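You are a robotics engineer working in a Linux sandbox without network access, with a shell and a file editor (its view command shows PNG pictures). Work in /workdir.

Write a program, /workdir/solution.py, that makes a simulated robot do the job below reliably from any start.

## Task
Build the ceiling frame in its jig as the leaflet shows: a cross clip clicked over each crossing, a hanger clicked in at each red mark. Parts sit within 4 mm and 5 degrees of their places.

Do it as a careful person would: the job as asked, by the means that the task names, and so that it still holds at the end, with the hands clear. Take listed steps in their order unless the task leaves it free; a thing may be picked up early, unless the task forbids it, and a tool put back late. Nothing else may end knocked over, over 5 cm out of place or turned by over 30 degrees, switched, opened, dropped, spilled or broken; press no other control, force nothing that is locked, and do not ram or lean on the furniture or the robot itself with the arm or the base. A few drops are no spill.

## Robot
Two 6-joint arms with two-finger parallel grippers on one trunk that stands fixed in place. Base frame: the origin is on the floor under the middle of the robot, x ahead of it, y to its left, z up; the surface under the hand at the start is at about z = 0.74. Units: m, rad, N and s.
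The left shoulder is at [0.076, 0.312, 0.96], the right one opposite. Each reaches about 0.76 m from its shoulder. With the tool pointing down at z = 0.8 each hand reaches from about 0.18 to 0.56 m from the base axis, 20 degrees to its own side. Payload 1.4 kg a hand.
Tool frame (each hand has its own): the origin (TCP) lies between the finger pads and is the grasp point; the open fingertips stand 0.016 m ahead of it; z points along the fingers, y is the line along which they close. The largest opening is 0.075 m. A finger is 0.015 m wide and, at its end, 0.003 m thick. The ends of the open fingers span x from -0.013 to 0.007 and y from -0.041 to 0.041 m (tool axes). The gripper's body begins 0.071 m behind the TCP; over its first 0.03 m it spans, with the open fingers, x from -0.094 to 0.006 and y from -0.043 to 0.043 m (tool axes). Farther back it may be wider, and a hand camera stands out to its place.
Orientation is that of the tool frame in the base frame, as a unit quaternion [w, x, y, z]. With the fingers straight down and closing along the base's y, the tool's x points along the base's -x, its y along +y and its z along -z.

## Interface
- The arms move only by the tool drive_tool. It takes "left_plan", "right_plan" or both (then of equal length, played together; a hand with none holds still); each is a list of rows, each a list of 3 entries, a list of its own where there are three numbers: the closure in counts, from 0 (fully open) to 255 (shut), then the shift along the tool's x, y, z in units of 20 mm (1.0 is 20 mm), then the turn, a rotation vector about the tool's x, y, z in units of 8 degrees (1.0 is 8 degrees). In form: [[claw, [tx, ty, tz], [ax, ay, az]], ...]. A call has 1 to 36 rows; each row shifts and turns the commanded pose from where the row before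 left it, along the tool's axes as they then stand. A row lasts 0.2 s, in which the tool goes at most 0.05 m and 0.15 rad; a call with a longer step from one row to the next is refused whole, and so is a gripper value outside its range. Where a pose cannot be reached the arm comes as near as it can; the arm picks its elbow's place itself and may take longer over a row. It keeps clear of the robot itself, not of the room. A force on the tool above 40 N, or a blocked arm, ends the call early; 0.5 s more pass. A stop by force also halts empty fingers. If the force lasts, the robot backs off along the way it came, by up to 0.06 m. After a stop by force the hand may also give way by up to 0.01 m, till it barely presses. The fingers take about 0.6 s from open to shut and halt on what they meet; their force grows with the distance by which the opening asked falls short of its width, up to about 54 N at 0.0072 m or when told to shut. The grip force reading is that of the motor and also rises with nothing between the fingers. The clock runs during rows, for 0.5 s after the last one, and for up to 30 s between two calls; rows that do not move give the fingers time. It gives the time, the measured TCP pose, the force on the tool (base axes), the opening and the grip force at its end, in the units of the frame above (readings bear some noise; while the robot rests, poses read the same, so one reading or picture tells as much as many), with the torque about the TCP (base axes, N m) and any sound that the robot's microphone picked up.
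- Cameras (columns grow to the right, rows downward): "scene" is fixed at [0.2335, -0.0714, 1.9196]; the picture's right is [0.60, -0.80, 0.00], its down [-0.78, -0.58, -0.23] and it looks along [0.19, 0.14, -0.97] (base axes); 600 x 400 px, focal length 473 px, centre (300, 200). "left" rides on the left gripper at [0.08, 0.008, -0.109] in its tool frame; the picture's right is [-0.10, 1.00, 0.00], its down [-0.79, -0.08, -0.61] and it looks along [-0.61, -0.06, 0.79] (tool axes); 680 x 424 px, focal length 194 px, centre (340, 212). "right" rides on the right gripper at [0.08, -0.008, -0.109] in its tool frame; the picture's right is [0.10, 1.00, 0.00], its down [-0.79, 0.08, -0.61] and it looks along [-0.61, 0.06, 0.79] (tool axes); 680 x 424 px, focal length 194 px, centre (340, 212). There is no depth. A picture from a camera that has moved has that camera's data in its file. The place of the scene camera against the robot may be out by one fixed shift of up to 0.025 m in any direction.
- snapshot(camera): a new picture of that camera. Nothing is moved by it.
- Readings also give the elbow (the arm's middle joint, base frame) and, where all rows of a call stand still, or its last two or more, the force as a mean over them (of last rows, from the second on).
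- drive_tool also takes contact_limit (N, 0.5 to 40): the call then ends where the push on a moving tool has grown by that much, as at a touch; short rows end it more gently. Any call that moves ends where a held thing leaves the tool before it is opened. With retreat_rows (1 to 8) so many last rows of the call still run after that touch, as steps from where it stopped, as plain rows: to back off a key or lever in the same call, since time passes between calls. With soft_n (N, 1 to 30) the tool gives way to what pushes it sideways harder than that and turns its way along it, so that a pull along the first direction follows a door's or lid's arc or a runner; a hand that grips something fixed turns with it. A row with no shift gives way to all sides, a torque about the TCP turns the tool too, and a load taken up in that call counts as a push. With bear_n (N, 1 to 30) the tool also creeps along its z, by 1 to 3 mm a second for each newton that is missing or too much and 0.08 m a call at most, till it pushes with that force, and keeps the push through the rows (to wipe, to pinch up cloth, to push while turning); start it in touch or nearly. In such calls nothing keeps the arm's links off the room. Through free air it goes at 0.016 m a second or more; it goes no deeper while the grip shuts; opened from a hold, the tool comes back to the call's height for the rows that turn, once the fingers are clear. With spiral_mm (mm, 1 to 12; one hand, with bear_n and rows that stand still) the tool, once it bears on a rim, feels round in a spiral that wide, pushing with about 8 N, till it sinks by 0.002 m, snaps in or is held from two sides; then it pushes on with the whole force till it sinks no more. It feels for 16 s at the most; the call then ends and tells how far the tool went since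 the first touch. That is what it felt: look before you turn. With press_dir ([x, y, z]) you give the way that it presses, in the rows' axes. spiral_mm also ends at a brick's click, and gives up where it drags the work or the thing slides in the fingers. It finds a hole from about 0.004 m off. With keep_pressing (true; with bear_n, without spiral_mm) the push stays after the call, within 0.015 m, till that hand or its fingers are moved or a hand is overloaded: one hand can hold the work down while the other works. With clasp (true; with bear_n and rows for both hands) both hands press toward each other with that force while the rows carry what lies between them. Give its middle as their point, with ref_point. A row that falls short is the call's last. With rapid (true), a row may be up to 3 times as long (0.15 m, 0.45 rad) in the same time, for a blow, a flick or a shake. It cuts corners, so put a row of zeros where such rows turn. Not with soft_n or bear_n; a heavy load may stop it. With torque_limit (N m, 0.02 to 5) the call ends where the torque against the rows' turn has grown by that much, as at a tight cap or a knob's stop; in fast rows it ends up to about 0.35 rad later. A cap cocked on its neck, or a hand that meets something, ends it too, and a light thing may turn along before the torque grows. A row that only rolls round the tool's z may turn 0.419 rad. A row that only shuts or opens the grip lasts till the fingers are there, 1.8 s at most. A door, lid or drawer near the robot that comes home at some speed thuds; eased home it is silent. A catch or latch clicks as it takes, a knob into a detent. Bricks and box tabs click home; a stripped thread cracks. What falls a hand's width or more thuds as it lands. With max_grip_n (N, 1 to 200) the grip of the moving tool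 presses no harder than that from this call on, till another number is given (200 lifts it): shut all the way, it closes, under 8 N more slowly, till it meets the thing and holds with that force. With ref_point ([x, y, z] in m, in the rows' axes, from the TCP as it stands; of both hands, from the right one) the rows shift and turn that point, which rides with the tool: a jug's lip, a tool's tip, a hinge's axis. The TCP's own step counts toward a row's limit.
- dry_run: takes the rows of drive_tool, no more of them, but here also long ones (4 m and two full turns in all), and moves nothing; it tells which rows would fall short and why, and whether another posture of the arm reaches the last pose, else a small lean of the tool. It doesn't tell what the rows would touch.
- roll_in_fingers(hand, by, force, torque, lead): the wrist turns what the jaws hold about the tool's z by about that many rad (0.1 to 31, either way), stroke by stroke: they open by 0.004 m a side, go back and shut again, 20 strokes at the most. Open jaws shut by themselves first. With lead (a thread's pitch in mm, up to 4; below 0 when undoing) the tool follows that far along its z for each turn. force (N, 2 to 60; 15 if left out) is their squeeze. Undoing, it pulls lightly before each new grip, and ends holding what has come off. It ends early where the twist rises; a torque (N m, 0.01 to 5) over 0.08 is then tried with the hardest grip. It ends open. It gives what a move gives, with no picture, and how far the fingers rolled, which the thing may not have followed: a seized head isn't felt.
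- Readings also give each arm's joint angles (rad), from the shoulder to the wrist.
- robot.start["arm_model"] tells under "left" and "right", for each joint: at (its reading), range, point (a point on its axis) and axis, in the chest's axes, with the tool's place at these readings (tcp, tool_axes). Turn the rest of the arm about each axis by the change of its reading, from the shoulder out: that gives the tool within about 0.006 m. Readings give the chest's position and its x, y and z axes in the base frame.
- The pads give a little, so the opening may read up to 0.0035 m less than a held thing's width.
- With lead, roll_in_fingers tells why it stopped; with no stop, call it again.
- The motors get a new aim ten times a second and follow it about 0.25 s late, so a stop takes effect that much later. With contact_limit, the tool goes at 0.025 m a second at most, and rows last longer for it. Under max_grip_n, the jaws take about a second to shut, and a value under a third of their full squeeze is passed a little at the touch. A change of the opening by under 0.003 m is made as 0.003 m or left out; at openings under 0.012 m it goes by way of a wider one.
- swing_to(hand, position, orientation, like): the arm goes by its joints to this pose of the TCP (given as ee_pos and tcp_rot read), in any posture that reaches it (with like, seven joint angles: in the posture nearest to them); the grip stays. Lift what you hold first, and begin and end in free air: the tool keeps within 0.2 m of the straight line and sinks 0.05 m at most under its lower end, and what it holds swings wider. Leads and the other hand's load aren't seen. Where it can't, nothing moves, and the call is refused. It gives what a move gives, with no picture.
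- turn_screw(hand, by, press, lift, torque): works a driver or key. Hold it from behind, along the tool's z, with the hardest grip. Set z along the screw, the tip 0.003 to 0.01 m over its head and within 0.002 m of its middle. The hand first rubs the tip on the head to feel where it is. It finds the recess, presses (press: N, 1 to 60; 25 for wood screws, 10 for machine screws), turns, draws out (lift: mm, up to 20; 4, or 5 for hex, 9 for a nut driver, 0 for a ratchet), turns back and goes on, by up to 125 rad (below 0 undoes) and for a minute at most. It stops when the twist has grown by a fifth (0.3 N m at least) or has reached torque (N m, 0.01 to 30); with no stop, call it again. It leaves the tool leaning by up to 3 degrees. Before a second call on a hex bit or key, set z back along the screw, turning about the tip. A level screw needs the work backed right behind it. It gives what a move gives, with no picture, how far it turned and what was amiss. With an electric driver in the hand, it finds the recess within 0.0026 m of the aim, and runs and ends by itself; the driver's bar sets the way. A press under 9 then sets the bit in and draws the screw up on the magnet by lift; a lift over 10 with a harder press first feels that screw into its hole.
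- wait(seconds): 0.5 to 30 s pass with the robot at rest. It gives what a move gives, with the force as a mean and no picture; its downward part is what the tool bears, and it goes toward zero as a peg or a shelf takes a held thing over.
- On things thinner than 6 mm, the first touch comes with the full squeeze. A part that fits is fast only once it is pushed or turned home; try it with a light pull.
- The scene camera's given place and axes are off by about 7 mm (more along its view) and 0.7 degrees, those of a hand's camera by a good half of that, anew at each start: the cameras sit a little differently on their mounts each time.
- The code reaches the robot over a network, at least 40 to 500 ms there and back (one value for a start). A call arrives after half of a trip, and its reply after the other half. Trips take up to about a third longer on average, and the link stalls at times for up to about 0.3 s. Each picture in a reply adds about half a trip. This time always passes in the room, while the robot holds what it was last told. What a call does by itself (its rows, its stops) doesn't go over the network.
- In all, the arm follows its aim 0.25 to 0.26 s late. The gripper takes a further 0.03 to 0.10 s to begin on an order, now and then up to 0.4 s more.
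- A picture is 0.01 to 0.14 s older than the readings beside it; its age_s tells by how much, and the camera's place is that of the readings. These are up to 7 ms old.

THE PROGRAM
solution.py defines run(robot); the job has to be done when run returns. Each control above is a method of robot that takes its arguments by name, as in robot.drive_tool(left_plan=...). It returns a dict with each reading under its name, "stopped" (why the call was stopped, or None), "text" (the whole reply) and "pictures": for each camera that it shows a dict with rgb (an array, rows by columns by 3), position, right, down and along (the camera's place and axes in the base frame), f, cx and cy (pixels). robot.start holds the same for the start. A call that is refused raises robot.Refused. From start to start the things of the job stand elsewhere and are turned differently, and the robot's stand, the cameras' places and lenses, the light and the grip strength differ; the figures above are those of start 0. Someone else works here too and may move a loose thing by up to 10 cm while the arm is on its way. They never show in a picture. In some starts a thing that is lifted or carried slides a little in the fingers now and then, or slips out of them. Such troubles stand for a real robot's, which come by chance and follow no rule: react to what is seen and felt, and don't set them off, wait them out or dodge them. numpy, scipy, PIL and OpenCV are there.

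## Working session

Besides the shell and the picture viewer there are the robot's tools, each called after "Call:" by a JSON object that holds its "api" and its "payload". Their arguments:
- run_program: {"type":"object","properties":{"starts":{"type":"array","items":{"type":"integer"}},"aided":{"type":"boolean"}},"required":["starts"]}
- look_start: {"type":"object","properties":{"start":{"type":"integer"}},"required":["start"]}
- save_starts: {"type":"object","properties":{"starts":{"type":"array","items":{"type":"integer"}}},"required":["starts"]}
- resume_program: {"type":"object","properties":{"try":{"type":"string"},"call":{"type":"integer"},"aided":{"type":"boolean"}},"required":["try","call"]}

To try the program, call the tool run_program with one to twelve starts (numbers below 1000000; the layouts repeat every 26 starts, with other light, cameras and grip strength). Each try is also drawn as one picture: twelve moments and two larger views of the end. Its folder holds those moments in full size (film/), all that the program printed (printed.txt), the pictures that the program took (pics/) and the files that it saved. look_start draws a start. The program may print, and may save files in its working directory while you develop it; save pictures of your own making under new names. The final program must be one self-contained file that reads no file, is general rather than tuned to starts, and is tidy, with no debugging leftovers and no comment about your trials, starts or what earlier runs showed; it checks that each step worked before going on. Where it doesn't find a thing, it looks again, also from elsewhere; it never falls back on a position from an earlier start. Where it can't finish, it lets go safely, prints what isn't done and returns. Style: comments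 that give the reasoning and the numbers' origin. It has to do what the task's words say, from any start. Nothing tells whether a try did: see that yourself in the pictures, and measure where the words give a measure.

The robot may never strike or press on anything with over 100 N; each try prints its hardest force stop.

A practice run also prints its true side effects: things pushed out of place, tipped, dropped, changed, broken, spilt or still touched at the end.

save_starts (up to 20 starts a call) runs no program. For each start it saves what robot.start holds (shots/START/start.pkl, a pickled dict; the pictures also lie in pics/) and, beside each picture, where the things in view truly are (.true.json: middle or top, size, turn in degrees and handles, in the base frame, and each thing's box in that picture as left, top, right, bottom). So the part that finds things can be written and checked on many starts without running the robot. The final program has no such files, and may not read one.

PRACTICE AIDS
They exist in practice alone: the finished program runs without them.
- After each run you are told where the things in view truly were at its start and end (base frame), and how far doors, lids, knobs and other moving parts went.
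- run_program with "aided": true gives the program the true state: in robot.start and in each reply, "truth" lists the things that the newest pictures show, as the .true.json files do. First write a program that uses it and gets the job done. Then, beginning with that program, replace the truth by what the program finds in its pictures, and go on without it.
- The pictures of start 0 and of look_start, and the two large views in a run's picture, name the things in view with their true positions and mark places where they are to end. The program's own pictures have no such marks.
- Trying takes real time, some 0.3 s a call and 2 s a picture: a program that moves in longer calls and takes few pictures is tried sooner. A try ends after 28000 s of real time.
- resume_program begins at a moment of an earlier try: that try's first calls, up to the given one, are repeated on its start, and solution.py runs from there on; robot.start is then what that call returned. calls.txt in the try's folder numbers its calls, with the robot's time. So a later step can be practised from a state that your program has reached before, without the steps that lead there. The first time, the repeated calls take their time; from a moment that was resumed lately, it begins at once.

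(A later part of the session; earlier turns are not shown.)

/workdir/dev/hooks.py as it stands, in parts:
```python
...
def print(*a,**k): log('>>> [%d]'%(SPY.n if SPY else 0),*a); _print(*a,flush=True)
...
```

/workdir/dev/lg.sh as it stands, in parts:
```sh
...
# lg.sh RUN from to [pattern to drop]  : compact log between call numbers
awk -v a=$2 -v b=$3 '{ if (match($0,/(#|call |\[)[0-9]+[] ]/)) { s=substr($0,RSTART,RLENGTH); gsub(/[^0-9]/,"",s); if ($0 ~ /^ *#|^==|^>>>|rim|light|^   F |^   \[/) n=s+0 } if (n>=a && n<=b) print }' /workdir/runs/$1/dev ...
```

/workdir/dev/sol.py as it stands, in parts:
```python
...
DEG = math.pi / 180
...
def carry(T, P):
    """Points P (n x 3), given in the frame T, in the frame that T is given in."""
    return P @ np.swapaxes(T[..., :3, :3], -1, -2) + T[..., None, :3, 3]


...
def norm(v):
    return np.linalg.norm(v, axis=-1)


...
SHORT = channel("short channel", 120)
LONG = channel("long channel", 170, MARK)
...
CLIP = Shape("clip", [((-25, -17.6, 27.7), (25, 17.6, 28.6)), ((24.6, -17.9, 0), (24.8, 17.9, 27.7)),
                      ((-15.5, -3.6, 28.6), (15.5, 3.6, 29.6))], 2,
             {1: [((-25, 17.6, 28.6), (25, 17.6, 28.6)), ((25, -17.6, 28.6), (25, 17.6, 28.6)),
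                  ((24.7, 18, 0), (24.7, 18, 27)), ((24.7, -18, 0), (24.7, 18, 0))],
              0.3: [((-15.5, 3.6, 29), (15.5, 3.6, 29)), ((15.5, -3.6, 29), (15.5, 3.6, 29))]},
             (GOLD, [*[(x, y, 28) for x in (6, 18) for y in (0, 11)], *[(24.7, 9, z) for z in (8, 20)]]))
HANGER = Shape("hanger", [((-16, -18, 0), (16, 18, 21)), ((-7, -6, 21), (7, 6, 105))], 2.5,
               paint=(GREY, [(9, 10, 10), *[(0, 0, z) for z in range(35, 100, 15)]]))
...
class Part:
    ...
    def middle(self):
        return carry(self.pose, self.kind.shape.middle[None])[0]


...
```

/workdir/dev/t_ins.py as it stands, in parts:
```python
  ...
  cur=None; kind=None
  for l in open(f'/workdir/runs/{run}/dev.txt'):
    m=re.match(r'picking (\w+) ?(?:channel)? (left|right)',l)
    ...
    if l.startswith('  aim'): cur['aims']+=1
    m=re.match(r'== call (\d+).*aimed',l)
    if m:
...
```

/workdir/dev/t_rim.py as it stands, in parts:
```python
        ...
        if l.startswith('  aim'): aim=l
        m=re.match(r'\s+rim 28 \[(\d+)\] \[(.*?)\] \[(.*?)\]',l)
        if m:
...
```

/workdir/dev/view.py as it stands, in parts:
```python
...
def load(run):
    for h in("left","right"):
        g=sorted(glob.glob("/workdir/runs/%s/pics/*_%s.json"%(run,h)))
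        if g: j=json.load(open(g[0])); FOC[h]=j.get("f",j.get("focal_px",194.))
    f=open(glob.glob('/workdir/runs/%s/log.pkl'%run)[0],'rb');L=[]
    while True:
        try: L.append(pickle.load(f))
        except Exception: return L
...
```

Call:
{"api": "run_program", "payload": {"starts": [45,46,47,50,51,36,32,27,28,31]}}

```text
start 45: the program ran to its end; ended at 1333 s after 735 calls; force stops 0; side effects: none; picture: runs/018_start45/film.png
truly, at the start (base frame, m): short ceiling channel middle [0.406, 0.328, 0.749], turned 1.0 degrees; short ceiling channel middle [0.338, 0.406, 0.749], turned -1.0 degrees; short ceiling channel middle [0.359, 0.57, 0.749], turned -143.0 degrees; long ceiling channel middle [0.415, -0.175, 0.749], turned -1.0 degrees; long ceiling channel middle [0.405, -0.426, 0.749], turned 3.0 degrees; gold cross clip middle [0.577, 0.401, 0.755], turned -86.0 degrees; gold cross clip middle [0.585, 0.201, 0.755], turned -28.0 degrees; gold cross clip middle [0.601, 0.119, 0.755], turned 10.0 degrees; gold cross clip middle [0.58, 0.046, 0.755], turned 75.0 degrees; gold cross clip middle [0.604, -0.027, 0.755], turned 27.0 degrees; gold cross clip middle [0.607, -0.102, 0.755], turned -6.0 degrees; ceiling hanger middle [0.24, -0.283, 0.753], turned 135.0 degrees; ceiling hanger middle [0.357, -0.338, 0.753], turned -162.0 degrees; ceiling hanger middle [0.464, -0.269, 0.753], turned -80.0 degrees; ceiling hanger middle [0.629, -0.255, 0.792], turned -117.0 degrees
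truly, at the end (base frame, m): short ceiling channel middle [0.384, 0.2, 0.761], turned 0.0 degrees; short ceiling channel middle [0.385, 0.075, 0.761], turned 0.0 degrees; short ceiling channel middle [0.384, -0.05, 0.761], turned 180.0 degrees; long ceiling channel middle [0.324, 0.075, 0.779], turned 90.0 degrees; long ceiling channel middle [0.444, 0.076, 0.779], turned 90.0 degrees; gold cross clip middle [0.324, -0.05, 0.775], turned 179.0 degrees; gold cross clip middle [0.325, 0.075, 0.775], turned 180.0 degrees; gold cross clip middle [0.444, 0.2, 0.775], turned -180.0 degrees; gold cross clip middle [0.324, 0.2, 0.775], turned -1.0 degrees; gold cross clip middle [0.445, 0.076, 0.775], turned 0.0 degrees; gold cross clip middle [0.444, -0.05, 0.775], turned 0.0 degrees; ceiling hanger middle [0.324, 0.137, 0.825], turned -91.0 degrees; ceiling hanger middle [0.324, 0.012, 0.825], turned -90.0 degrees; ceiling hanger middle [0.444, 0.138, 0.825], turned -90.0 degrees; ceiling hanger middle [0.444, 0.013, 0.825], turned -90.0 degrees
Trouble: a clip does not go in
Trouble: the fingers did not close on a hanger
Trouble: the fingers did not close on a hanger
The frame is built.

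start 46: the program ran to its end; ended at 1358 s after 705 calls; force stops 0; side effects: none; picture: runs/018_start46/film.png
truly, at the start (base frame, m): short ceiling channel middle [0.42, 0.212, 0.749], turned 4.0 degrees; short ceiling channel middle [0.45, 0.35, 0.749], turned 2.0 degrees; short ceiling channel middle [0.435, 0.493, 0.749], turned -149.0 degrees; long ceiling channel middle [0.465, -0.275, 0.749], turned -1.0 degrees; long ceiling channel middle [0.443, -0.344, 0.749], turned 0.0 degrees; gold cross clip middle [0.593, 0.247, 0.755], turned 55.0 degrees; gold cross clip middle [0.651, 0.154, 0.755], turned -126.0 degrees; gold cross clip middle [0.63, 0.0, 0.755], turned 129.0 degrees; gold cross clip middle [0.64, -0.077, 0.755], turned -7.0 degrees; gold cross clip middle [0.638, -0.152, 0.755], turned 158.0 degrees; gold cross clip middle [0.649, -0.226, 0.755], turned 1.0 degrees; ceiling hanger middle [0.371, -0.505, 0.753], turned -167.0 degrees; ceiling hanger middle [0.36, -0.416, 0.753], turned -10.0 degrees; ceiling hanger middle [0.496, -0.57, 0.753], turned -88.0 degrees; ceiling hanger middle [0.637, -0.517, 0.753], turned 13.0 degrees
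truly, at the end (base frame, m): short ceiling channel middle [0.436, -0.15, 0.761], turned 0.0 degrees; short ceiling channel middle [0.435, -0.024, 0.761], turned 0.0 degrees; short ceiling channel middle [0.435, 0.1, 0.761], turned 180.0 degrees; long ceiling channel middle [0.495, -0.024, 0.779], turned 90.0 degrees; long ceiling channel middle [0.375, -0.025, 0.779], turned 90.0 degrees; gold cross clip middle [0.375, -0.025, 0.775], turned -1.0 degrees; gold cross clip middle [0.376, -0.15, 0.775], turned 179.0 degrees; gold cross clip middle [0.495, -0.024, 0.775], turned 180.0 degrees; gold cross clip middle [0.496, -0.15, 0.775], turned 0.0 degrees; gold cross clip middle [0.495, 0.1, 0.775], turned 180.0 degrees; gold cross clip middle [0.375, 0.1, 0.775], turned -1.0 degrees; ceiling hanger middle [0.495, -0.087, 0.825], turned 90.0 degrees; ceiling hanger middle [0.495, 0.038, 0.825], turned -90.0 degrees; ceiling hanger middle [0.375, -0.088, 0.825], turned -90.0 degrees; ceiling hanger middle [0.375, 0.037, 0.825], turned -90.0 degrees
Trouble: a hanger is not where it was
The frame is built.

start 47: the program ran to its end; ended at 1119 s after 609 calls; force stops 0; side effects: none; picture: runs/018_start47/film.png
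truly, at the start (base frame, m): short ceiling channel middle [0.428, 0.367, 0.749], turned -2.0 degrees; short ceiling channel middle [0.447, 0.448, 0.749], turned -2.0 degrees; short ceiling channel middle [0.42, 0.626, 0.749], turned 82.0 degrees; long ceiling channel middle [0.45, -0.121, 0.749], turned -4.0 degrees; long ceiling channel middle [0.473, -0.202, 0.749], turned 1.0 degrees; gold cross clip middle [0.638, 0.323, 0.755], turned -18.0 degrees; gold cross clip middle [0.668, 0.256, 0.755], turned 158.0 degrees; gold cross clip middle [0.665, 0.166, 0.755], turned 22.0 degrees; gold cross clip middle [0.668, 0.09, 0.755], turned -90.0 degrees; gold cross clip middle [0.666, -0.043, 0.755], turned 124.0 degrees; gold cross clip middle [0.702, -0.198, 0.755], turned 110.0 degrees; ceiling hanger middle [0.381, -0.365, 0.753], turned 93.0 degrees; ceiling hanger middle [0.43, -0.284, 0.753], turned -20.0 degrees; ceiling hanger middle [0.551, -0.319, 0.753], turned 96.0 degrees; ceiling hanger middle [0.628, -0.3, 0.753], turned 45.0 degrees
truly, at the end (base frame, m): short ceiling channel middle [0.435, 0.249, 0.761], turned 0.0 degrees; short ceiling channel middle [0.435, 0.125, 0.761], turned 0.0 degrees; short ceiling channel middle [0.435, 0.001, 0.761], turned 0.0 degrees; long ceiling channel middle [0.495, 0.125, 0.779], turned -90.0 degrees; long ceiling channel middle [0.375, 0.125, 0.779], turned 90.0 degrees; gold cross clip middle [0.375, 0.0, 0.775], turned -1.0 degrees; gold cross clip middle [0.375, 0.125, 0.775], turned -1.0 degrees; gold cross clip middle [0.375, 0.249, 0.775], turned 180.0 degrees; gold cross clip middle [0.495, 0.001, 0.775], turned 179.0 degrees; gold cross clip middle [0.495, 0.25, 0.775], turned 179.0 degrees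; gold cross clip middle [0.495, 0.125, 0.775], turned 180.0 degrees; ceiling hanger middle [0.495, 0.188, 0.825], turned -90.0 degrees; ceiling hanger middle [0.375, 0.063, 0.825], turned 90.0 degrees; ceiling hanger middle [0.495, 0.063, 0.825], turned -90.0 degrees; ceiling hanger middle [0.374, 0.188, 0.825], turned -90.0 degrees
The frame is built.

start 50: the program ran to its end; ended at 866 s after 463 calls; force stops 0; side effects: none; picture: runs/018_start50/film.png
truly, at the start (base frame, m): short ceiling channel middle [0.338, 0.28, 0.749], turned -1.0 degrees; short ceiling channel middle [0.293, 0.394, 0.749], turned 7.0 degrees; short ceiling channel middle [0.329, 0.555, 0.749], turned -151.0 degrees; long ceiling channel middle [0.391, -0.229, 0.749], turned 0.0 degrees; long ceiling channel middle [0.381, -0.305, 0.749], turned -1.0 degrees; gold cross clip middle [0.527, 0.254, 0.755], turned -106.0 degrees; gold cross clip middle [0.514, 0.155, 0.755], turned 134.0 degrees; gold cross clip middle [0.535, 0.06, 0.755], turned 78.0 degrees; gold cross clip middle [0.535, -0.015, 0.755], turned 7.0 degrees; gold cross clip middle [0.567, -0.116, 0.755], turned -179.0 degrees; gold cross clip middle [0.624, -0.28, 0.755], turned 45.0 degrees; ceiling hanger middle [0.283, -0.501, 0.753], turned -38.0 degrees; ceiling hanger middle [0.379, -0.393, 0.753], turned -154.0 degrees; ceiling hanger middle [0.417, -0.487, 0.753], turned 96.0 degrees; ceiling hanger middle [0.534, -0.442, 0.753], turned 88.0 degrees
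truly, at the end (base frame, m): short ceiling channel middle [0.335, 0.15, 0.761], turned 0.0 degrees; short ceiling channel middle [0.334, -0.1, 0.761], turned 0.0 degrees; short ceiling channel middle [0.335, 0.025, 0.761], turned -180.0 degrees; long ceiling channel middle [0.395, 0.024, 0.779], turned 90.0 degrees; long ceiling channel middle [0.275, 0.025, 0.779], turned 90.0 degrees; gold cross clip middle [0.274, -0.1, 0.775], turned 179.0 degrees; gold cross clip middle [0.275, 0.025, 0.775], turned 0.0 degrees; gold cross clip middle [0.275, 0.151, 0.775], turned -1.0 degrees; gold cross clip middle [0.395, 0.15, 0.775], turned 0.0 degrees; gold cross clip middle [0.394, -0.101, 0.775], turned 0.0 degrees; gold cross clip middle [0.395, 0.025, 0.775], turned -180.0 degrees; ceiling hanger middle [0.275, 0.087, 0.825], turned 90.0 degrees; ceiling hanger middle [0.275, -0.038, 0.825], turned -90.0 degrees; ceiling hanger middle [0.395, -0.038, 0.825], turned -91.0 degrees; ceiling hanger middle [0.395, 0.087, 0.825], turned -91.0 degrees
The frame is built.

start 51: the program ran to its end; ended at 941 s after 527 calls; force stops 0; side effects: none; picture: runs/018_start51/film.png
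truly, at the start (base frame, m): short ceiling channel middle [0.403, 0.316, 0.749], turned 2.0 degrees; short ceiling channel middle [0.356, 0.406, 0.749], turned -6.0 degrees; short ceiling channel middle [0.482, 0.532, 0.749], turned -169.0 degrees; long ceiling channel middle [0.394, -0.178, 0.749], turned -1.0 degrees; long ceiling channel middle [0.415, -0.257, 0.749], turned 1.0 degrees; gold cross clip middle [0.629, 0.386, 0.755], turned 112.0 degrees; gold cross clip middle [0.567, 0.203, 0.755], turned -53.0 degrees; gold cross clip middle [0.579, 0.124, 0.755], turned 8.0 degrees; gold cross clip middle [0.574, 0.023, 0.755], turned -103.0 degrees; gold cross clip middle [0.609, -0.057, 0.755], turned -112.0 degrees; gold cross clip middle [0.611, -0.131, 0.755], turned 10.0 degrees; ceiling hanger middle [0.314, -0.472, 0.753], turned -143.0 degrees; ceiling hanger middle [0.344, -0.353, 0.753], turned -35.0 degrees; ceiling hanger middle [0.443, -0.412, 0.753], turned 117.0 degrees; ceiling hanger middle [0.563, -0.377, 0.753], turned -110.0 degrees; leaflet middle [0.762, 0.097, 0.873], turned -90.0 degrees
truly, at the end (base frame, m): short ceiling channel middle [0.385, 0.201, 0.761], turned 0.0 degrees; short ceiling channel middle [0.384, -0.05, 0.761], turned 0.0 degrees; short ceiling channel middle [0.385, 0.075, 0.761], turned -180.0 degrees; long ceiling channel middle [0.325, 0.075, 0.779], turned 90.0 degrees; long ceiling channel middle [0.445, 0.075, 0.779], turned 90.0 degrees; gold cross clip middle [0.325, 0.201, 0.775], turned 0.0 degrees; gold cross clip middle [0.324, -0.05, 0.775], turned 179.0 degrees; gold cross clip middle [0.325, 0.075, 0.775], turned -180.0 degrees; gold cross clip middle [0.444, -0.05, 0.775], turned 179.0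 degrees; gold cross clip middle [0.445, 0.201, 0.775], turned 180.0 degrees; gold cross clip middle [0.445, 0.076, 0.775], turned 1.0 degrees; ceiling hanger middle [0.325, 0.013, 0.825], turned -90.0 degrees; ceiling hanger middle [0.325, 0.138, 0.825], turned -89.0 degrees; ceiling hanger middle [0.445, 0.012, 0.825], turned 90.0 degrees; ceiling hanger middle [0.445, 0.137, 0.825], turned -90.0 degrees
The frame is built.

start 36: the program crashed; ended at 3296 s after 1502 calls; force stops 0; side effects: none; picture: runs/018_start36/film.png
truly, at the start (base frame, m): short ceiling channel middle [0.418, 0.375, 0.749], turned 2.0 degrees; short ceiling channel middle [0.459, 0.488, 0.749], turned 4.0 degrees; short ceiling channel middle [0.447, 0.638, 0.749], turned 38.0 degrees; long ceiling channel middle [0.458, -0.118, 0.749], turned 2.0 degrees; long ceiling channel middle [0.44, -0.213, 0.749], turned 4.0 degrees; gold cross clip middle [0.613, 0.395, 0.755], turned 53.0 degrees; gold cross clip middle [0.634, 0.246, 0.755], turned 164.0 degrees; gold cross clip middle [0.622, 0.172, 0.755], turned 0.0 degrees; gold cross clip middle [0.655, 0.04, 0.755], turned 172.0 degrees; gold cross clip middle [0.657, -0.028, 0.755], turned 44.0 degrees; gold cross clip middle [0.785, -0.103, 0.755], turned -102.0 degrees; ceiling hanger middle [0.322, -0.334, 0.753], turned 162.0 degrees; ceiling hanger middle [0.465, -0.308, 0.753], turned -18.0 degrees; ceiling hanger middle [0.569, -0.346, 0.753], turned 131.0 degrees; ceiling hanger middle [0.665, -0.275, 0.792], turned -117.0 degrees
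truly, at the end (base frame, m): short ceiling channel middle [0.434, 0.001, 0.761], turned 0.0 degrees; short ceiling channel middle [0.435, 0.124, 0.761], turned 0.0 degrees; short ceiling channel middle [0.435, 0.251, 0.761], turned 0.0 degrees; long ceiling channel middle [0.494, 0.125, 0.779], turned -90.0 degrees; long ceiling channel middle [0.375, 0.125, 0.779], turned 90.0 degrees; gold cross clip middle [0.374, 0.001, 0.775], turned -1.0 degrees; gold cross clip middle [0.375, 0.125, 0.775], turned 180.0 degrees; gold cross clip middle [0.375, 0.251, 0.775], turned -180.0 degrees; gold cross clip middle [0.495, 0.124, 0.775], turned 180.0 degrees; gold cross clip middle [0.495, 0.251, 0.775], turned 0.0 degrees; gold cross clip middle [0.712, -0.1, 0.755], turned -72.0 degrees; ceiling hanger middle [0.322, -0.334, 0.753], turned 162.0 degrees; ceiling hanger middle [0.465, -0.308, 0.753], turned -18.0 degrees; ceiling hanger middle [0.569, -0.346, 0.753], turned 131.0 degrees; ceiling hanger middle [0.665, -0.275, 0.792], turned -117.0 degrees; leaflet middle [0.822, 0.183, 0.873], turned -89.0 degrees
Trouble: stopped in row 1 (left hand): the held thing left the tool; the commanded pose is now the measured one
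Trouble: a clip is not where it was
Trouble: no free way for the hand
dev cap

start 32: the program ran to its end; ended at 1290 s after 650 calls; force stops 0; side effects: none; picture: runs/018_start32/film.png
truly, at the start (base frame, m): short ceiling channel middle [0.428, 0.387, 0.749], turned 2.0 degrees; short ceiling channel middle [0.438, 0.457, 0.749], turned -1.0 degrees; short ceiling channel middle [0.605, 0.622, 0.749], turned 116.0 degrees; long ceiling channel middle [0.495, -0.134, 0.749], turned -3.0 degrees; long ceiling channel middle [0.437, -0.214, 0.749], turned 3.0 degrees; gold cross clip middle [0.665, 0.345, 0.755], turned -114.0 degrees; gold cross clip middle [0.623, 0.245, 0.755], turned -87.0 degrees; gold cross clip middle [0.669, 0.182, 0.755], turned 3.0 degrees; gold cross clip middle [0.641, 0.091, 0.755], turned 53.0 degrees; gold cross clip middle [0.674, -0.02, 0.755], turned 10.0 degrees; gold cross clip middle [0.594, -0.054, 0.755], turned -100.0 degrees; ceiling hanger middle [0.31, -0.306, 0.753], turned -150.0 degrees; ceiling hanger middle [0.315, -0.382, 0.753], turned -99.0 degrees; ceiling hanger middle [0.448, -0.358, 0.753], turned 76.0 degrees; ceiling hanger middle [0.552, -0.325, 0.753], turned 159.0 degrees
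truly, at the end (base frame, m): short ceiling channel middle [0.436, 0.25, 0.761], turned 0.0 degrees; short ceiling channel middle [0.435, 0.126, 0.761], turned 0.0 degrees; short ceiling channel middle [0.436, 0.001, 0.761], turned 0.0 degrees; long ceiling channel middle [0.495, 0.126, 0.779], turned -90.0 degrees; long ceiling channel middle [0.376, 0.126, 0.779], turned 90.0 degrees; gold cross clip middle [0.376, 0.25, 0.775], turned -179.0 degrees; gold cross clip middle [0.376, 0.0, 0.775], turned 179.0 degrees; gold cross clip middle [0.496, 0.25, 0.775], turned 179.0 degrees; gold cross clip middle [0.375, 0.126, 0.775], turned 0.0 degrees; gold cross clip middle [0.495, 0.126, 0.775], turned 0.0 degrees; gold cross clip middle [0.496, 0.001, 0.775], turned 179.0 degrees; ceiling hanger middle [0.376, 0.188, 0.825], turned -90.0 degrees; ceiling hanger middle [0.376, 0.063, 0.825], turned 90.0 degrees; ceiling hanger middle [0.496, 0.063, 0.825], turned -90.0 degrees; ceiling hanger middle [0.495, 0.188, 0.825], turned 90.0 degrees
Trouble: stopped in row 6 (left hand): the held thing left the tool; the commanded pose is now the measured one
Trouble: a clip is not where it was
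Trouble: the fingers did not close on a hanger
Trouble: stopped in row 29 (left hand): the held thing left the tool; the commanded pose is now the measured one
Trouble: the fingers did not close on a hanger
The frame is built.

start 27: the program ran to its end; ended at 1486 s after 749 calls; force stops 0; side effects: none; picture: runs/018_start27/film.png
truly, at the start (base frame, m): short ceiling channel middle [0.501, 0.309, 0.749], turned 176.0 degrees; short ceiling channel middle [0.446, 0.419, 0.749], turned 171.0 degrees; short ceiling channel middle [0.486, 0.548, 0.749], turned -169.0 degrees; long ceiling channel middle [0.444, -0.178, 0.749], turned 2.0 degrees; long ceiling channel middle [0.47, -0.272, 0.749], turned -3.0 degrees; gold cross clip middle [0.635, 0.447, 0.755], turned 87.0 degrees; gold cross clip middle [0.622, 0.22, 0.755], turned -53.0 degrees; gold cross clip middle [0.641, 0.112, 0.755], turned -2.0 degrees; gold cross clip middle [0.668, 0.04, 0.755], turned 20.0 degrees; gold cross clip middle [0.658, -0.036, 0.755], turned -127.0 degrees; gold cross clip middle [0.671, -0.133, 0.755], turned -41.0 degrees; ceiling hanger middle [0.281, -0.384, 0.753], turned -106.0 degrees; ceiling hanger middle [0.374, -0.397, 0.753], turned 88.0 degrees; ceiling hanger middle [0.455, -0.397, 0.753], turned 22.0 degrees; ceiling hanger middle [0.681, -0.377, 0.753], turned 129.0 degrees
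truly, at the end (base frame, m): short ceiling channel middle [0.434, 0.199, 0.761], turned 180.0 degrees; short ceiling channel middle [0.435, 0.075, 0.761], turned 180.0 degrees; short ceiling channel middle [0.434, -0.049, 0.761], turned 180.0 degrees; long ceiling channel middle [0.375, 0.075, 0.779], turned 90.0 degrees; long ceiling channel middle [0.495, 0.076, 0.779], turned 90.0 degrees; gold cross clip middle [0.374, -0.049, 0.775], turned -1.0 degrees; gold cross clip middle [0.375, 0.075, 0.775], turned -180.0 degrees; gold cross clip middle [0.374, 0.199, 0.775], turned 180.0 degrees; gold cross clip middle [0.61, 0.238, 0.755], turned 22.0 degrees; gold cross clip middle [0.494, -0.049, 0.775], turned 1.0 degrees; gold cross clip middle [0.495, 0.075, 0.775], turned -1.0 degrees; ceiling hanger middle [0.281, -0.384, 0.753], turned -106.0 degrees; ceiling hanger middle [0.374, -0.397, 0.753], turned 88.0 degrees; ceiling hanger middle [0.455, -0.397, 0.753], turned 22.0 degrees; ceiling hanger middle [0.681, -0.377, 0.753], turned 129.0 degrees
Trouble: a clip is not where it was
Trouble: a clip is out of reach
Trouble: a clip is out of reach
Trouble: a clip is out of reach
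Trouble: a clip is out of reach
Trouble: a clip is out of reach
Trouble: a clip is out of reach
Trouble: a clip is out of reach
Trouble: a clip is out of reach
Trouble: a clip is out of reach
Trouble: a clip is out of reach
Trouble: a clip is out of reach
Trouble: a clip is out of reach
Trouble: a clip is out of reach
Trouble: a clip is out of reach
Trouble: a clip is out of reach
Trouble: a clip is out of reach
Trouble: a clip is out of reach
Trouble: a clip is out of reach
Trouble: a clip is out of reach
Trouble: a clip is out of reach
Trouble: a clip is out of reach
Trouble: a clip is out of reach
Trouble: a clip is out of reach
Trouble: a clip is out of reach
Trouble: a clip is out of reach
Trouble: a clip is out of reach
Trouble: a clip is out of reach
Trouble: a clip is out of reach
Trouble: a clip is out of reach
Not done: 1 x clip missing in the frame.
Not done: 2 x hanger missing in the frame.
Not done: 2 x hanger missing in the frame.

start 28: the program ran to its end; ended at 1186 s after 621 calls; force stops 0; side effects: none; picture: runs/018_start28/film.png
truly, at the start (base frame, m): short ceiling channel middle [0.414, 0.39, 0.749], turned -1.0 degrees; short ceiling channel middle [0.451, 0.46, 0.749], turned 0.0 degrees; short ceiling channel middle [0.423, 0.627, 0.749], turned -69.0 degrees; long ceiling channel middle [0.452, -0.11, 0.749], turned 1.0 degrees; long ceiling channel middle [0.451, -0.2, 0.749], turned -2.0 degrees; gold cross clip middle [0.646, 0.38, 0.755], turned 11.0 degrees; gold cross clip middle [0.671, 0.265, 0.755], turned -2.0 degrees; gold cross clip middle [0.67, 0.163, 0.755], turned 167.0 degrees; gold cross clip middle [0.631, 0.069, 0.755], turned 98.0 degrees; gold cross clip middle [0.648, -0.011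, 0.755], turned 79.0 degrees; gold cross clip middle [0.701, -0.141, 0.755], turned -53.0 degrees; ceiling hanger middle [0.353, -0.312, 0.753], turned 149.0 degrees; ceiling hanger middle [0.457, -0.354, 0.753], turned -147.0 degrees; ceiling hanger middle [0.497, -0.28, 0.753], turned 10.0 degrees; ceiling hanger middle [0.635, -0.331, 0.753], turned -100.0 degrees
truly, at the end (base frame, m): short ceiling channel middle [0.435, 0.001, 0.761], turned 0.0 degrees; short ceiling channel middle [0.435, 0.125, 0.761], turned 0.0 degrees; short ceiling channel middle [0.435, 0.25, 0.761], turned 0.0 degrees; long ceiling channel middle [0.495, 0.126, 0.779], turned -90.0 degrees; long ceiling channel middle [0.375, 0.125, 0.779], turned 90.0 degrees; gold cross clip middle [0.375, 0.001, 0.775], turned 0.0 degrees; gold cross clip middle [0.375, 0.125, 0.775], turned 180.0 degrees; gold cross clip middle [0.495, 0.25, 0.775], turned 180.0 degrees; gold cross clip middle [0.375, 0.25, 0.775], turned 0.0 degrees; gold cross clip middle [0.495, 0.001, 0.775], turned 0.0 degrees; gold cross clip middle [0.495, 0.125, 0.775], turned -1.0 degrees; ceiling hanger middle [0.495, 0.063, 0.825], turned -90.0 degrees; ceiling hanger middle [0.495, 0.188, 0.825], turned 90.0 degrees; ceiling hanger middle [0.375, 0.188, 0.825], turned 91.0 degrees; ceiling hanger middle [0.375, 0.063, 0.825], turned -90.0 degrees
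The frame is built.

start 31: the program ran to its end; ended at 1670 s after 875 calls; force stops 0; side effects: none; picture: runs/018_start31/film.png
truly, at the start (base frame, m): short ceiling channel middle [0.427, 0.269, 0.749], turned -4.0 degrees; short ceiling channel middle [0.462, 0.347, 0.749], turned 0.0 degrees; short ceiling channel middle [0.512, 0.512, 0.749], turned -174.0 degrees; long ceiling channel middle [0.516, -0.219, 0.749], turned 2.0 degrees; long ceiling channel middle [0.486, -0.317, 0.749], turned -179.0 degrees; gold cross clip middle [0.631, 0.293, 0.755], turned -18.0 degrees; gold cross clip middle [0.631, 0.166, 0.755], turned 154.0 degrees; gold cross clip middle [0.66, 0.082, 0.755], turned 163.0 degrees; gold cross clip middle [0.646, -0.022, 0.755], turned 15.0 degrees; gold cross clip middle [0.681, -0.114, 0.755], turned -96.0 degrees; gold cross clip middle [0.606, -0.13, 0.755], turned 114.0 degrees; ceiling hanger middle [0.344, -0.466, 0.753], turned 76.0 degrees; ceiling hanger middle [0.392, -0.428, 0.753], turned -119.0 degrees; ceiling hanger middle [0.52, -0.398, 0.753], turned -14.0 degrees; ceiling hanger middle [0.59, -0.482, 0.753], turned 178.0 degrees
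truly, at the end (base frame, m): short ceiling channel middle [0.435, -0.1, 0.761], turned 0.0 degrees; short ceiling channel middle [0.435, 0.024, 0.761], turned 0.0 degrees; short ceiling channel middle [0.434, 0.151, 0.761], turned -180.0 degrees; long ceiling channel middle [0.494, 0.025, 0.779], turned 90.0 degrees; long ceiling channel middle [0.375, 0.026, 0.779], turned -90.0 degrees; gold cross clip middle [0.375, 0.024, 0.775], turned -1.0 degrees; gold cross clip middle [0.494, 0.151, 0.775], turned -1.0 degrees; gold cross clip middle [0.375, -0.1, 0.775], turned 180.0 degrees; gold cross clip middle [0.613, 0.173, 0.755], turned -13.0 degrees; gold cross clip middle [0.689, 0.022, 0.758], turned -133.0 degrees; gold cross clip middle [0.374, 0.151, 0.775], turned 0.0 degrees; ceiling hanger middle [0.344, -0.466, 0.753], turned 76.0 degrees; ceiling hanger middle [0.392, -0.428, 0.753], turned -119.0 degrees; ceiling hanger middle [0.52, -0.398, 0.753], turned -14.0 degrees; ceiling hanger middle [0.59, -0.482, 0.753], turned 178.0 degrees
Trouble: stopped in row 1 (left hand): the held thing left the tool; the commanded pose is now the measured one
Trouble: stopped in row 5 (left hand): the held thing left the tool; the commanded pose is now the measured one
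Trouble: a short channel is not where it was
Trouble: a clip is not where it was
Trouble: a clip is not where it was
Trouble: the fingers did not close on a clip
Trouble: a clip is not where it was
Trouble: the fingers did not close on a clip
Trouble: a clip is not where it was
Trouble: no room for the planned grip
Trouble: a clip is not where it was
Trouble: a clip is not where it was
Trouble: a clip is out of reach
Trouble: a clip is out of reach
Trouble: a clip is out of reach
Trouble: a clip is out of reach
Trouble: a clip is out of reach
Trouble: a clip is out of reach
Trouble: a clip is out of reach
Trouble: a clip is out of reach
Trouble: a clip is out of reach
Trouble: a clip is out of reach
Trouble: a clip is out of reach
Trouble: a clip is out of reach
Trouble: a clip is out of reach
Trouble: a clip is out of reach
Trouble: a clip is out of reach
Trouble: a clip is out of reach
Trouble: a clip is out of reach
Trouble: a clip is out of reach
Trouble: a clip is out of reach
Trouble: a clip is out of reach
Trouble: a clip is out of reach
Trouble: a clip is out of reach
Trouble: a clip is out of reach
Trouble: a clip is out of reach
Trouble: a clip is out of reach
Trouble: a clip is out of reach
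Trouble: a clip is out of reach
Trouble: a clip is out of reach
Trouble: a clip is out of reach
Trouble: a clip is out of reach
Trouble: a clip is out of reach
Trouble: a clip is out of reach
Trouble: a clip is out of reach
Trouble: a clip is out of reach
Trouble: a clip is out of reach
Not done: 2 x clip missing in the frame.
Not done: 2 x hanger missing in the frame.
Not done: 2 x hanger missing in the frame.
```

```bash
cd /workdir; for r in 36 27 31; do echo "--- $r"; grep -E "^(picking|to |rake|>>>|== call.*(surveyed|found))" runs/018_start$r/dev.txt | sed -e 's/real .*MB)//' -e 's/  */ /g' | uniq -c | awk 'BEGIN{p=0} /clip/{p=1} p' | cut -c5-130 | head -62; done
```

```text
--- 36
  1 picking clip left [0.633, 0.362, 0.755] lean 23 [ 0. 0. 21.] 52
  1 to seat [ -60. -125. 20.] up 1.0 lean 22
  1 picking clip left [0.643, 0.212, 0.755] lean 23 [ 0. 0. 27.] 36
  1 to stopover [ 20. 414. 0.] up 1.0 lean 23
  1 picking clip left [0.486, 0.514, 0.755] lean 0 [ 0. 0. 21.] 52
  1 to seat [-60. 0. 20.] up 1.0 lean 1
  1 picking clip left [0.625, 0.139, 0.755] lean 30 [ 0. 0. 26.] 36
  1 to stopover [-13. 343. 0.] up 1.0 lean 30
  1 picking clip left [0.447, 0.448, 0.755] lean 0 [ 0. 0. 21.] 52
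  1 to seat [-60. 125. 20.] up 1.0 lean 3
  1 >>> [330] Trouble: stopped in row 1 (left hand): the held thing left the tool; the commanded pose is now the measured one
  1 == call 339 t 590 : found again, seated 7/15
  1 picking clip left [0.436, 0.447, 0.755] lean 0 [ 0. 0. 21.] 52
  1 to seat [-60. 125. 20.] up 1.0 lean 3
  1 picking clip left [0.647, 0.006, 0.755] lean 37 [23. 0. 16.] 36
  1 >>> [390] Trouble: a clip is not where it was
  1 == call 398 t 704 : found again, seated 8/15
  1 picking clip left [0.669, 0.072, 0.755] lean 38 [ 0. 0. 27.] 36
  1 to stopover [ 26. 291. 0.] up 1.0 lean 37
  1 picking clip left [0.482, 0.391, 0.755] lean 0 [ 0. 0. 21.] 52
  1 to seat [60. 0. 20.] up 1.0 lean 1
  1 picking clip right [0.643, -0.065, 0.755] lean 53 [ 0. 0. 26.] 36
  1 to stopover [ -84. -259. 0.] up 1.0 lean 51
  1 picking clip left [0.33, -0.147, 0.755] lean 15 [ 0. 0. 21.] 52
  1 to seat [ 60. 125. 20.] up 1.0 lean 14
  1 rake clip right [ 0.77 -0.15 0.75] 70.0 [-0.16 -0.03 0. ]
  1 == call 500 t 909 : found again, seated 10/15
  1 rake clip right [ 0.74 -0.14 0.76] 59.99999999999998 [-0.16 -0.03 0. ]
  1 == call 527 t 981 : found again, seated 10/15
  1 rake clip right [ 0.74 -0.14 0.75] 59.99999999999998 [-0.16 -0.03 0. ]
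  1 == call 543 t 1027 : found again, seated 10/15
  1 rake clip right [ 0.71 -0.14 0.75] 59.99999999999998 [-0.16 -0.03 0. ]
  1 == call 571 t 1097 : found again, seated 10/15
  1 rake clip right [ 0.71 -0.14 0.75] 59.99999999999998 [-0.16 -0.03 0. ]
  1 == call 599 t 1167 : found again, seated 10/15
  1 rake clip right [ 0.72 -0.14 0.75] 59.99999999999998 [-0.16 -0.03 0. ]
  1 == call 627 t 1236 : found again, seated 10/15
  1 rake clip right [ 0.72 -0.14 0.75] 59.99999999999998 [-0.16 -0.03 0. ]
  1 == call 654 t 1308 : found again, seated 10/15
  1 rake clip right [ 0.72 -0.14 0.75] 59.99999999999998 [-0.16 -0.03 0. ]
  1 == call 680 t 1380 : found again, seated 10/15
  1 rake clip right [ 0.72 -0.14 0.75] 59.99999999999998 [-0.16 -0.03 0. ]
  1 == call 709 t 1456 : found again, seated 10/15
  1 rake clip right [ 0.72 -0.14 0.76] 59.99999999999998 [-0.16 -0.03 0. ]
  1 == call 736 t 1530 : found again, seated 10/15
  1 rake clip right [ 0.72 -0.14 0.75] 59.99999999999998 [-0.16 -0.03 0. ]
  1 == call 751 t 1574 : found again, seated 10/15
  1 rake clip right [ 0.7 -0.14 0.76] 50.0 [-0.16 -0.03 0. ]
  1 >>> [764] Trouble: no free way for the hand
  1 == call 823 t 1701 : surveyed, seated 10/15
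  1 rake clip right [ 0.7 -0.14 0.75] 50.0 [-0.16 -0.03 0. ]
  1 == call 851 t 1779 : found again, seated 10/15
  1 rake clip right [ 0.7 -0.14 0.75] 50.0 [-0.16 -0.03 0. ]
  1 == call 878 t 1849 : found again, seated 10/15
  1 rake clip right [ 0.71 -0.14 0.75] 50.0 [-0.16 -0.03 0. ]
  1 == call 905 t 1916 : found again, seated 10/15
  1 rake clip right [ 0.71 -0.14 0.75] 50.0 [-0.16 -0.03 0. ]
  1 == call 932 t 1987 : found again, seated 10/15
  1 rake clip right [ 0.71 -0.14 0.75] 50.0 [-0.16 -0.03 0. ]
  1 == call 960 t 2054 : found again, seated 10/15
  1 rake clip right [ 0.7 -0.14 0.75] 50.0 [-0.16 -0.03 0. ]
  1 == call 987 t 2127 : found again, seated 10/15
--- 27
  1 picking clip left [0.634, 0.442, 0.755] lean 30 [ 0. 0. 21.] 52
  1 to seat [ -60. -125. 20.] up 1.0 lean 29
  1 picking clip left [0.618, 0.215, 0.755] lean 30 [ 0. 0. 21.] 52
  1 to seat [-60. 0. 20.] up 1.0 lean 29
  1 picking clip left [0.635, 0.108, 0.755] lean 37 [ 0. 0. 26.] 36
  1 to stopover [-61. 446. 0.] up 1.0 lean 37
  1 picking clip left [0.374, 0.521, 0.755] lean 0 [ 0. 0. 21.] 52
  1 to seat [-60. 125. 20.] up 1.0 lean 1
  1 picking clip right [0.659, -0.139, 0.755] lean 53 [ 0. 0. 21.] 52
  1 >>> [260] Trouble: a clip is not where it was
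  1 == call 274 t 519 : found again, seated 8/15
  1 picking clip right [0.649, -0.04, 0.755] lean 53 [ 0. 0. 26.] 36
  1 to stopover [ -72. -343. 0.] up 1.0 lean 52
  1 picking clip right [0.348, -0.267, 0.755] lean 15 [ 0. 0. 21.] 52
  1 to seat [ 60. -125. 20.] up 1.0 lean 15
  1 picking clip right [0.658, -0.136, 0.755] lean 53 [ 0. 0. 21.] 52
  1 to stopover [ -77. -229. 0.] up 1.0 lean 54
  1 picking clip left [0.347, -0.153, 0.755] lean 23 [ 0. 0. 21.] 52
  1 to seat [60. 0. 20.] up 1.0 lean 22
  1 rake clip left [0.66 0.04 0.75] 40.000000000000014 [-0.05 0.13 0. ]
  1 == call 376 t 731 : found again, seated 10/15
  1 rake clip left [0.65 0.06 0.76] 29.99999999999999 [-0.04 0.11 0. ]
  1 == call 390 t 779 : found again, seated 10/15
  1 rake clip left [0.65 0.06 0.76] 29.99999999999999 [-0.04 0.11 0. ]
  1 == call 405 t 829 : found again, seated 10/15
  1 rake clip left [0.65 0.06 0.76] 29.99999999999999 [-0.04 0.11 0. ]
  1 == call 419 t 878 : found again, seated 10/15
  1 rake clip left [0.65 0.06 0.76] 29.99999999999999 [-0.04 0.11 0. ]
  1 == call 433 t 926 : found again, seated 10/15
  1 rake clip left [0.64 0.08 0.75] 29.99999999999999 [-0.03 0.16 0. ]
  1 == call 448 t 972 : found again, seated 10/15
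  7 >>> [448] Trouble: a clip is out of reach
  1 == call 508 t 1077 : surveyed, seated 10/15
  5 >>> [508] Trouble: a clip is out of reach
  1 == call 568 t 1178 : surveyed, seated 10/15
  5 >>> [568] Trouble: a clip is out of reach
  1 == call 628 t 1278 : surveyed, seated 10/15
  5 >>> [628] Trouble: a clip is out of reach
  1 == call 688 t 1376 : surveyed, seated 10/15
  5 >>> [688] Trouble: a clip is out of reach
  1 == call 748 t 1478 : surveyed, seated 10/15
  2 >>> [748] Trouble: a clip is out of reach
  1 >>> [749] Not done: 1 x clip missing in the frame.
  2 >>> [749] Not done: 2 x hanger missing in the frame.
--- 31
  1 picking clip right [0.601, -0.155, 0.755] lean 30 [ 0. 0. 21.] 52
  1 >>> [237] Trouble: a clip is not where it was
  1 == call 245 t 436 : found again, seated 5/15
  1 picking clip left [0.65, 0.269, 0.755] lean 23 [ 0. 0. 27.] 36
  1 to stopover [-28. 266. 0.] up 1.0 lean 22
  1 picking clip left [0.42, 0.278, 0.755] lean 0 [ 0. 0. 21.] 52
  1 to seat [-60. 0. 20.] up 1.0 lean 1
  1 picking clip left [0.645, 0.148, 0.755] lean 30 [ 0. 0. 26.] 36
  1 >>> [289] Trouble: a clip is not where it was
  1 == call 297 t 531 : found again, seated 6/15
  1 picking clip left [0.644, 0.149, 0.755] lean 30 [ 0. 0. 26.] 36
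  1 >>> [305] Trouble: the fingers did not close on a clip
  1 picking clip left [0.675, 0.067, 0.755] lean 45 [ 0. 0. 27.] 36
  1 >>> [309] Trouble: a clip is not where it was
  1 == call 389 t 700 : surveyed, seated 6/15
  1 picking clip left [0.611, 0.117, 0.758] lean 35 [ 0. 9. 15.] 52
  1 >>> [399] Trouble: the fingers did not close on a clip
  1 picking clip left [0.641, 0.147, 0.755] lean 15 [ 0. 0. 21.] 52
  1 >>> [403] Trouble: a clip is not where it was
  1 == call 411 t 767 : found again, seated 6/15
  1 picking clip left [0.61, 0.116, 0.755] lean 15 [ 0. 9. 15.] 52
  1 >>> [414] Trouble: no room for the planned grip
  1 picking clip left [0.686, 0.061, 0.755] lean 45 [ 0. 0. 27.] 36
  1 >>> [418] Trouble: a clip is not where it was
  1 == call 498 t 920 : surveyed, seated 6/14
  1 picking clip left [0.622, 0.114, 0.755] lean 23 [ 0. 9. 15.] 52
  1 to seat [-60. 125. 20.] up 1.0 lean 22
  1 picking clip left [0.645, 0.147, 0.755] lean 38 [23. 0. 16.] 36
  1 >>> [524] Trouble: a clip is not where it was
  1 == call 532 t 1009 : found again, seated 7/14
  1 picking clip left [0.686, 0.061, 0.755] lean 37 [23. 0. 16.] 36
  1 to stopover [-107. -273. 0.] up 1.0 lean 38
  1 picking clip right [0.32, -0.259, 0.755] lean 0 [ 0. 0. 21.] 52
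  1 to seat [ -60. -125. 20.] up 1.0 lean 2
  1 rake clip left [0.65 0.16 0.76] 20.00000000000001 [-0.05 0.15 0. ]
  1 == call 591 t 1130 : found again, seated 8/14
  1 rake clip left [0.62 0.22 0.75] 10.000000000000012 [-0.16 0.03 0. ]
  1 == call 606 t 1176 : found again, seated 8/14
  1 picking clip left [0.466, 0.25, 0.754] lean 45 [0. 0. 9.] 52
  1 to stopover [-103. 468. 18.] up 0.0 lean 44
  1 picking clip left [0.376, 0.472, 0.758] lean 37 [ 0. 0. 21.] 52
  1 to stopover [-17. 418. 0.] up 1.0 lean 52
  1 picking clip left [0.447, 0.429, 0.755] lean 0 [ 0. 0. 21.] 52
  1 to seat [ 60. 125. 20.] up 1.0 lean 1
  1 rake clip left [ 0.7 -0.02 0.75] 50.0 [-0.07 0.12 0. ]
  1 == call 680 t 1308 : found again, seated 9/14
 24 >>> [680] Trouble: a clip is out of reach
  1 == call 740 t 1421 : surveyed, seated 9/15
  1 rake clip left [ 0.69 -0.01 0.76] 40.000000000000014 [-0.06 0.08 0. ]
  1 == call 754 t 1469 : found again, seated 9/15
  4 >>> [754] Trouble: a clip is out of reach
  1 == call 814 t 1570 : surveyed, seated 9/15
  5 >>> [814] Trouble: a clip is out of reach
  1 == call 874 t 1663 : surveyed, seated 9/15
  2 >>> [874] Trouble: a clip is out of reach
  1 >>> [875] Not done: 2 x clip missing in the frame.
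  2 >>> [875] Not done: 2 x hanger missing in the frame.
```

```bash
cd /workdir/dev; export OMP_NUM_THREADS=1 OPENBLAS_NUM_THREADS=1; cat > t_rake.py <<'E'
from view import *
import os,re
for run in sorted(d for d in os.listdir('/workdir/runs') if d.startswith(tuple(sys.argv[1:]))):
    lines=open(f'/workdir/runs/{run}/dev.txt').read().split('\n'); n=0; last=0
    for i,l in enumerate(lines):
        m=re.match(r'== call (\d+)',l)
        if m: last=int(m.group(1))
        if l.startswith('rake'):
            n+=1
            if n>7: break
            nx=next((x for x in lines[i:] if x.startswith(('== call','>>>'))),'')
            m=re.match(r'== call (\d+)',nx)
            if not m: print(run,l[:60],nx[:60]); continue
            a=pickle.load(open(f'/workdir/runs/{run}/ck{last}.pkl','rb'))['parts']; b=pickle.load(open(f'/workdir/runs/{run}/ck{m.group(1)}.pkl','rb'))['parts'][-1]
            p=np.array(re.findall(r'\[(.*?)\]',l)[0].split(),float); sh={'c':CLIP,'h':HANGER,'s':SHORT,'l':LONG}[l[5]]; mid=lambda q:carry(q['pose'],sh.middle[None])[0]
            q=min(a,key=lambda q:norm(mid(q)-p)); d=lambda q:'up%s yaw %d'%(np.round(q['pose'][2,:3]).astype(int),math.atan2(q['pose'][1,0],q['pose'][0,0])/DEG)
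            print(run,last,re.sub(r'\.\d{5,}','',l[5:]).replace('  ',' '),d(q),'->',np.round((mid(b)-mid(q))[:2]*1000).astype(int),d(b))
E
python t_rake.py 015 016 017 018
```

```text
Traceback (most recent call last):
  File "/workdir/dev/t_rake.py", line 15, in <module>
    p=np.array(re.findall(r'\[(.*?)\]',l)[0].split(),float); sh={'c':CLIP,'h':HANGER,'s':SHORT,'l':LONG}[l[5]]; mid=lambda q:carry(q['pose'],sh.middle[None])[0]
               ~~~~~~~~~~~~~~~~~~~~~~~~~~^^^
IndexError: list index out of range
```

```bash
cd /workdir/dev; export OMP_NUM_THREADS=1 OPENBLAS_NUM_THREADS=1; sed -i "s/if l.startswith('rake'):/if l.startswith('rake') and '[' in l:/" t_rake.py; python t_rake.py 016 017 018 | cut -c1-170
```

```text
016_start1 454 clip left [0.66 0.04 0.75] 40 [-0.05 0.13 0. ] up[0 0 1] yaw 19 -> [-9 24] up[0 1 0] yaw -151
016_start2 1408 hanger right [ 0.62 -0.34 0.75] 20 [-0.16 0.  0. ] up[-1  0  0] yaw 79 -> [ 1 -3] up[-1  0  0] yaw 78
016_start2 1437 hanger right [ 0.62 -0.35 0.75] 20 [-0.16 0.  0. ] up[-1  0  0] yaw 78 -> [-1 -1] up[-1  0  0] yaw 79
016_start2 1464 hanger right [ 0.62 -0.35 0.75] 20 [-0.16 0.  0. ] up[-1  0  0] yaw 79 -> [0 2] up[-1  0  0] yaw 79
016_start2 1491 hanger right [ 0.62 -0.34 0.75] 20 [-0.16 0.  0. ] up[-1  0  0] yaw 79 -> [0 0] up[-1  0  0] yaw 79
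016_start2 1519 hanger right [ 0.62 -0.34 0.75] 20 [-0.16 0.  0. ] up[-1  0  0] yaw 79 -> [1 0] up[-1  0  0] yaw 78
016_start2 1546 hanger right [ 0.62 -0.34 0.75] 20 [-0.16 0.  0. ] up[-1  0  0] yaw 78 -> [-1 -1] up[-1  0  0] yaw 78
016_start2 1573 hanger right [ 0.62 -0.35 0.75] 20 [-0.16 0.  0. ] up[-1  0  0] yaw 78 -> [-1  0] up[-1  0  0] yaw 79
016_start6 98 short channel left [0.62 0.61 0.75] 40 [-0.14 -0.08 0. ] up[0 0 1] yaw 114 -> [-144  -83] up[0 0 1] yaw 116
018_start27 361 clip left [0.66 0.04 0.75] 40 [-0.05 0.13 0. ] up[0 0 1] yaw 18 -> [-8 21] up[0 1 0] yaw -157
018_start27 376 clip left [0.65 0.06 0.76] 29 [-0.04 0.11 0. ] up[0 1 0] yaw -157 -> [0 0] up[0 1 0] yaw -158
018_start27 390 clip left [0.65 0.06 0.76] 29 [-0.04 0.11 0. ] up[0 1 0] yaw -158 -> [0 1] up[0 1 0] yaw -156
018_start27 405 clip left [0.65 0.06 0.76] 29 [-0.04 0.11 0. ] up[0 1 0] yaw -156 -> [ 1 -2] up[0 1 0] yaw -156
018_start27 419 clip left [0.65 0.06 0.76] 29 [-0.04 0.11 0. ] up[0 1 0] yaw -156 -> [-10  26] up[ 0  0 -1] yaw 24
018_start27 433 clip left [0.64 0.08 0.75] 29 [-0.03 0.16 0. ] up[ 0  0 -1] yaw 24 -> [-35 149] up[ 0  0 -1] yaw 20
018_start31 574 clip left [0.65 0.16 0.76] 20 [-0.05 0.15 0. ] up[0 1 0] yaw 146 -> [-25  61] up[ 0  0 -1] yaw 161
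018_start31 591 clip left [0.62 0.22 0.75] 10 [-0.16 0.03 0. ] up[ 0  0 -1] yaw 161 -> [-156   27] up[ 0  0 -1] yaw 163
018_start31 664 clip left [ 0.7 -0.02 0.75] 50.0 [-0.07 0.12 0. ] up[0 0 1] yaw 49 -> [-76 165] up[ 0  0 -1] yaw 165
018_start31 740 clip left [ 0.69 -0.01 0.76] 40 [-0.06 0.08 0. ] up[0 1 0] yaw -136 -> [-66 154] up[ 0  0 -1] yaw 163
018_start32 90 short channel left [0.62 0.62 0.75] 40 [-0.14 -0.08 0. ] up[0 0 1] yaw 114 -> [-145  -82] up[0 0 1] yaw 113
018_start32 336 clip right [ 0.68 -0.02 0.75] 40 [-0.1 -0.12 0. ] up[0 0 1] yaw 7 -> [ -94 -111] up[0 0 1] yaw 9
018_start36 484 clip right [ 0.77 -0.15 0.75] 70.0 [-0.16 -0.03 0. ] up[0 0 1] yaw 72 -> [-24   6] up[0 1 0] yaw -99
018_start36 500 clip right [ 0.74 -0.14 0.76] 59 [-0.16 -0.03 0. ] up[0 1 0] yaw -99 -> [1 1] up[ 0  0 -1] yaw 83
018_start36 527 clip right [ 0.74 -0.14 0.75] 59 [-0.16 -0.03 0. ] up[ 0  0 -1] yaw 83 -> [-28   0] up[ 0  0 -1] yaw 92
018_start36 543 clip right [ 0.71 -0.14 0.75] 59 [-0.16 -0.03 0. ] up[ 0  0 -1] yaw 92 -> [ 0 -1] up[ 0  0 -1] yaw 92
018_start36 571 clip right [ 0.71 -0.14 0.75] 59 [-0.16 -0.03 0. ] up[ 0  0 -1] yaw 92 -> [2 1] up[ 0  0 -1] yaw 93
018_start36 599 clip right [ 0.72 -0.14 0.75] 59 [-0.16 -0.03 0. ] up[ 0  0 -1] yaw 93 -> [3 1] up[ 0  0 -1] yaw 95
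018_start36 627 clip right [ 0.72 -0.14 0.75] 59 [-0.16 -0.03 0. ] up[ 0  0 -1] yaw 95 -> [3 2] up[ 0  0 -1] yaw 95
018_start46 335 clip left [ 0.62 -0.03 0.75] 29 [0.  0.16 0. ] up[0 0 1] yaw 127 -> [  3 154] up[0 0 1] yaw 127
018_start47 368 clip left [0.66 0.1 0.75] 29 [-0.05 0.15 0. ] up[0 0 1] yaw 90 -> [-45 134] up[0 0 1] yaw 91
```

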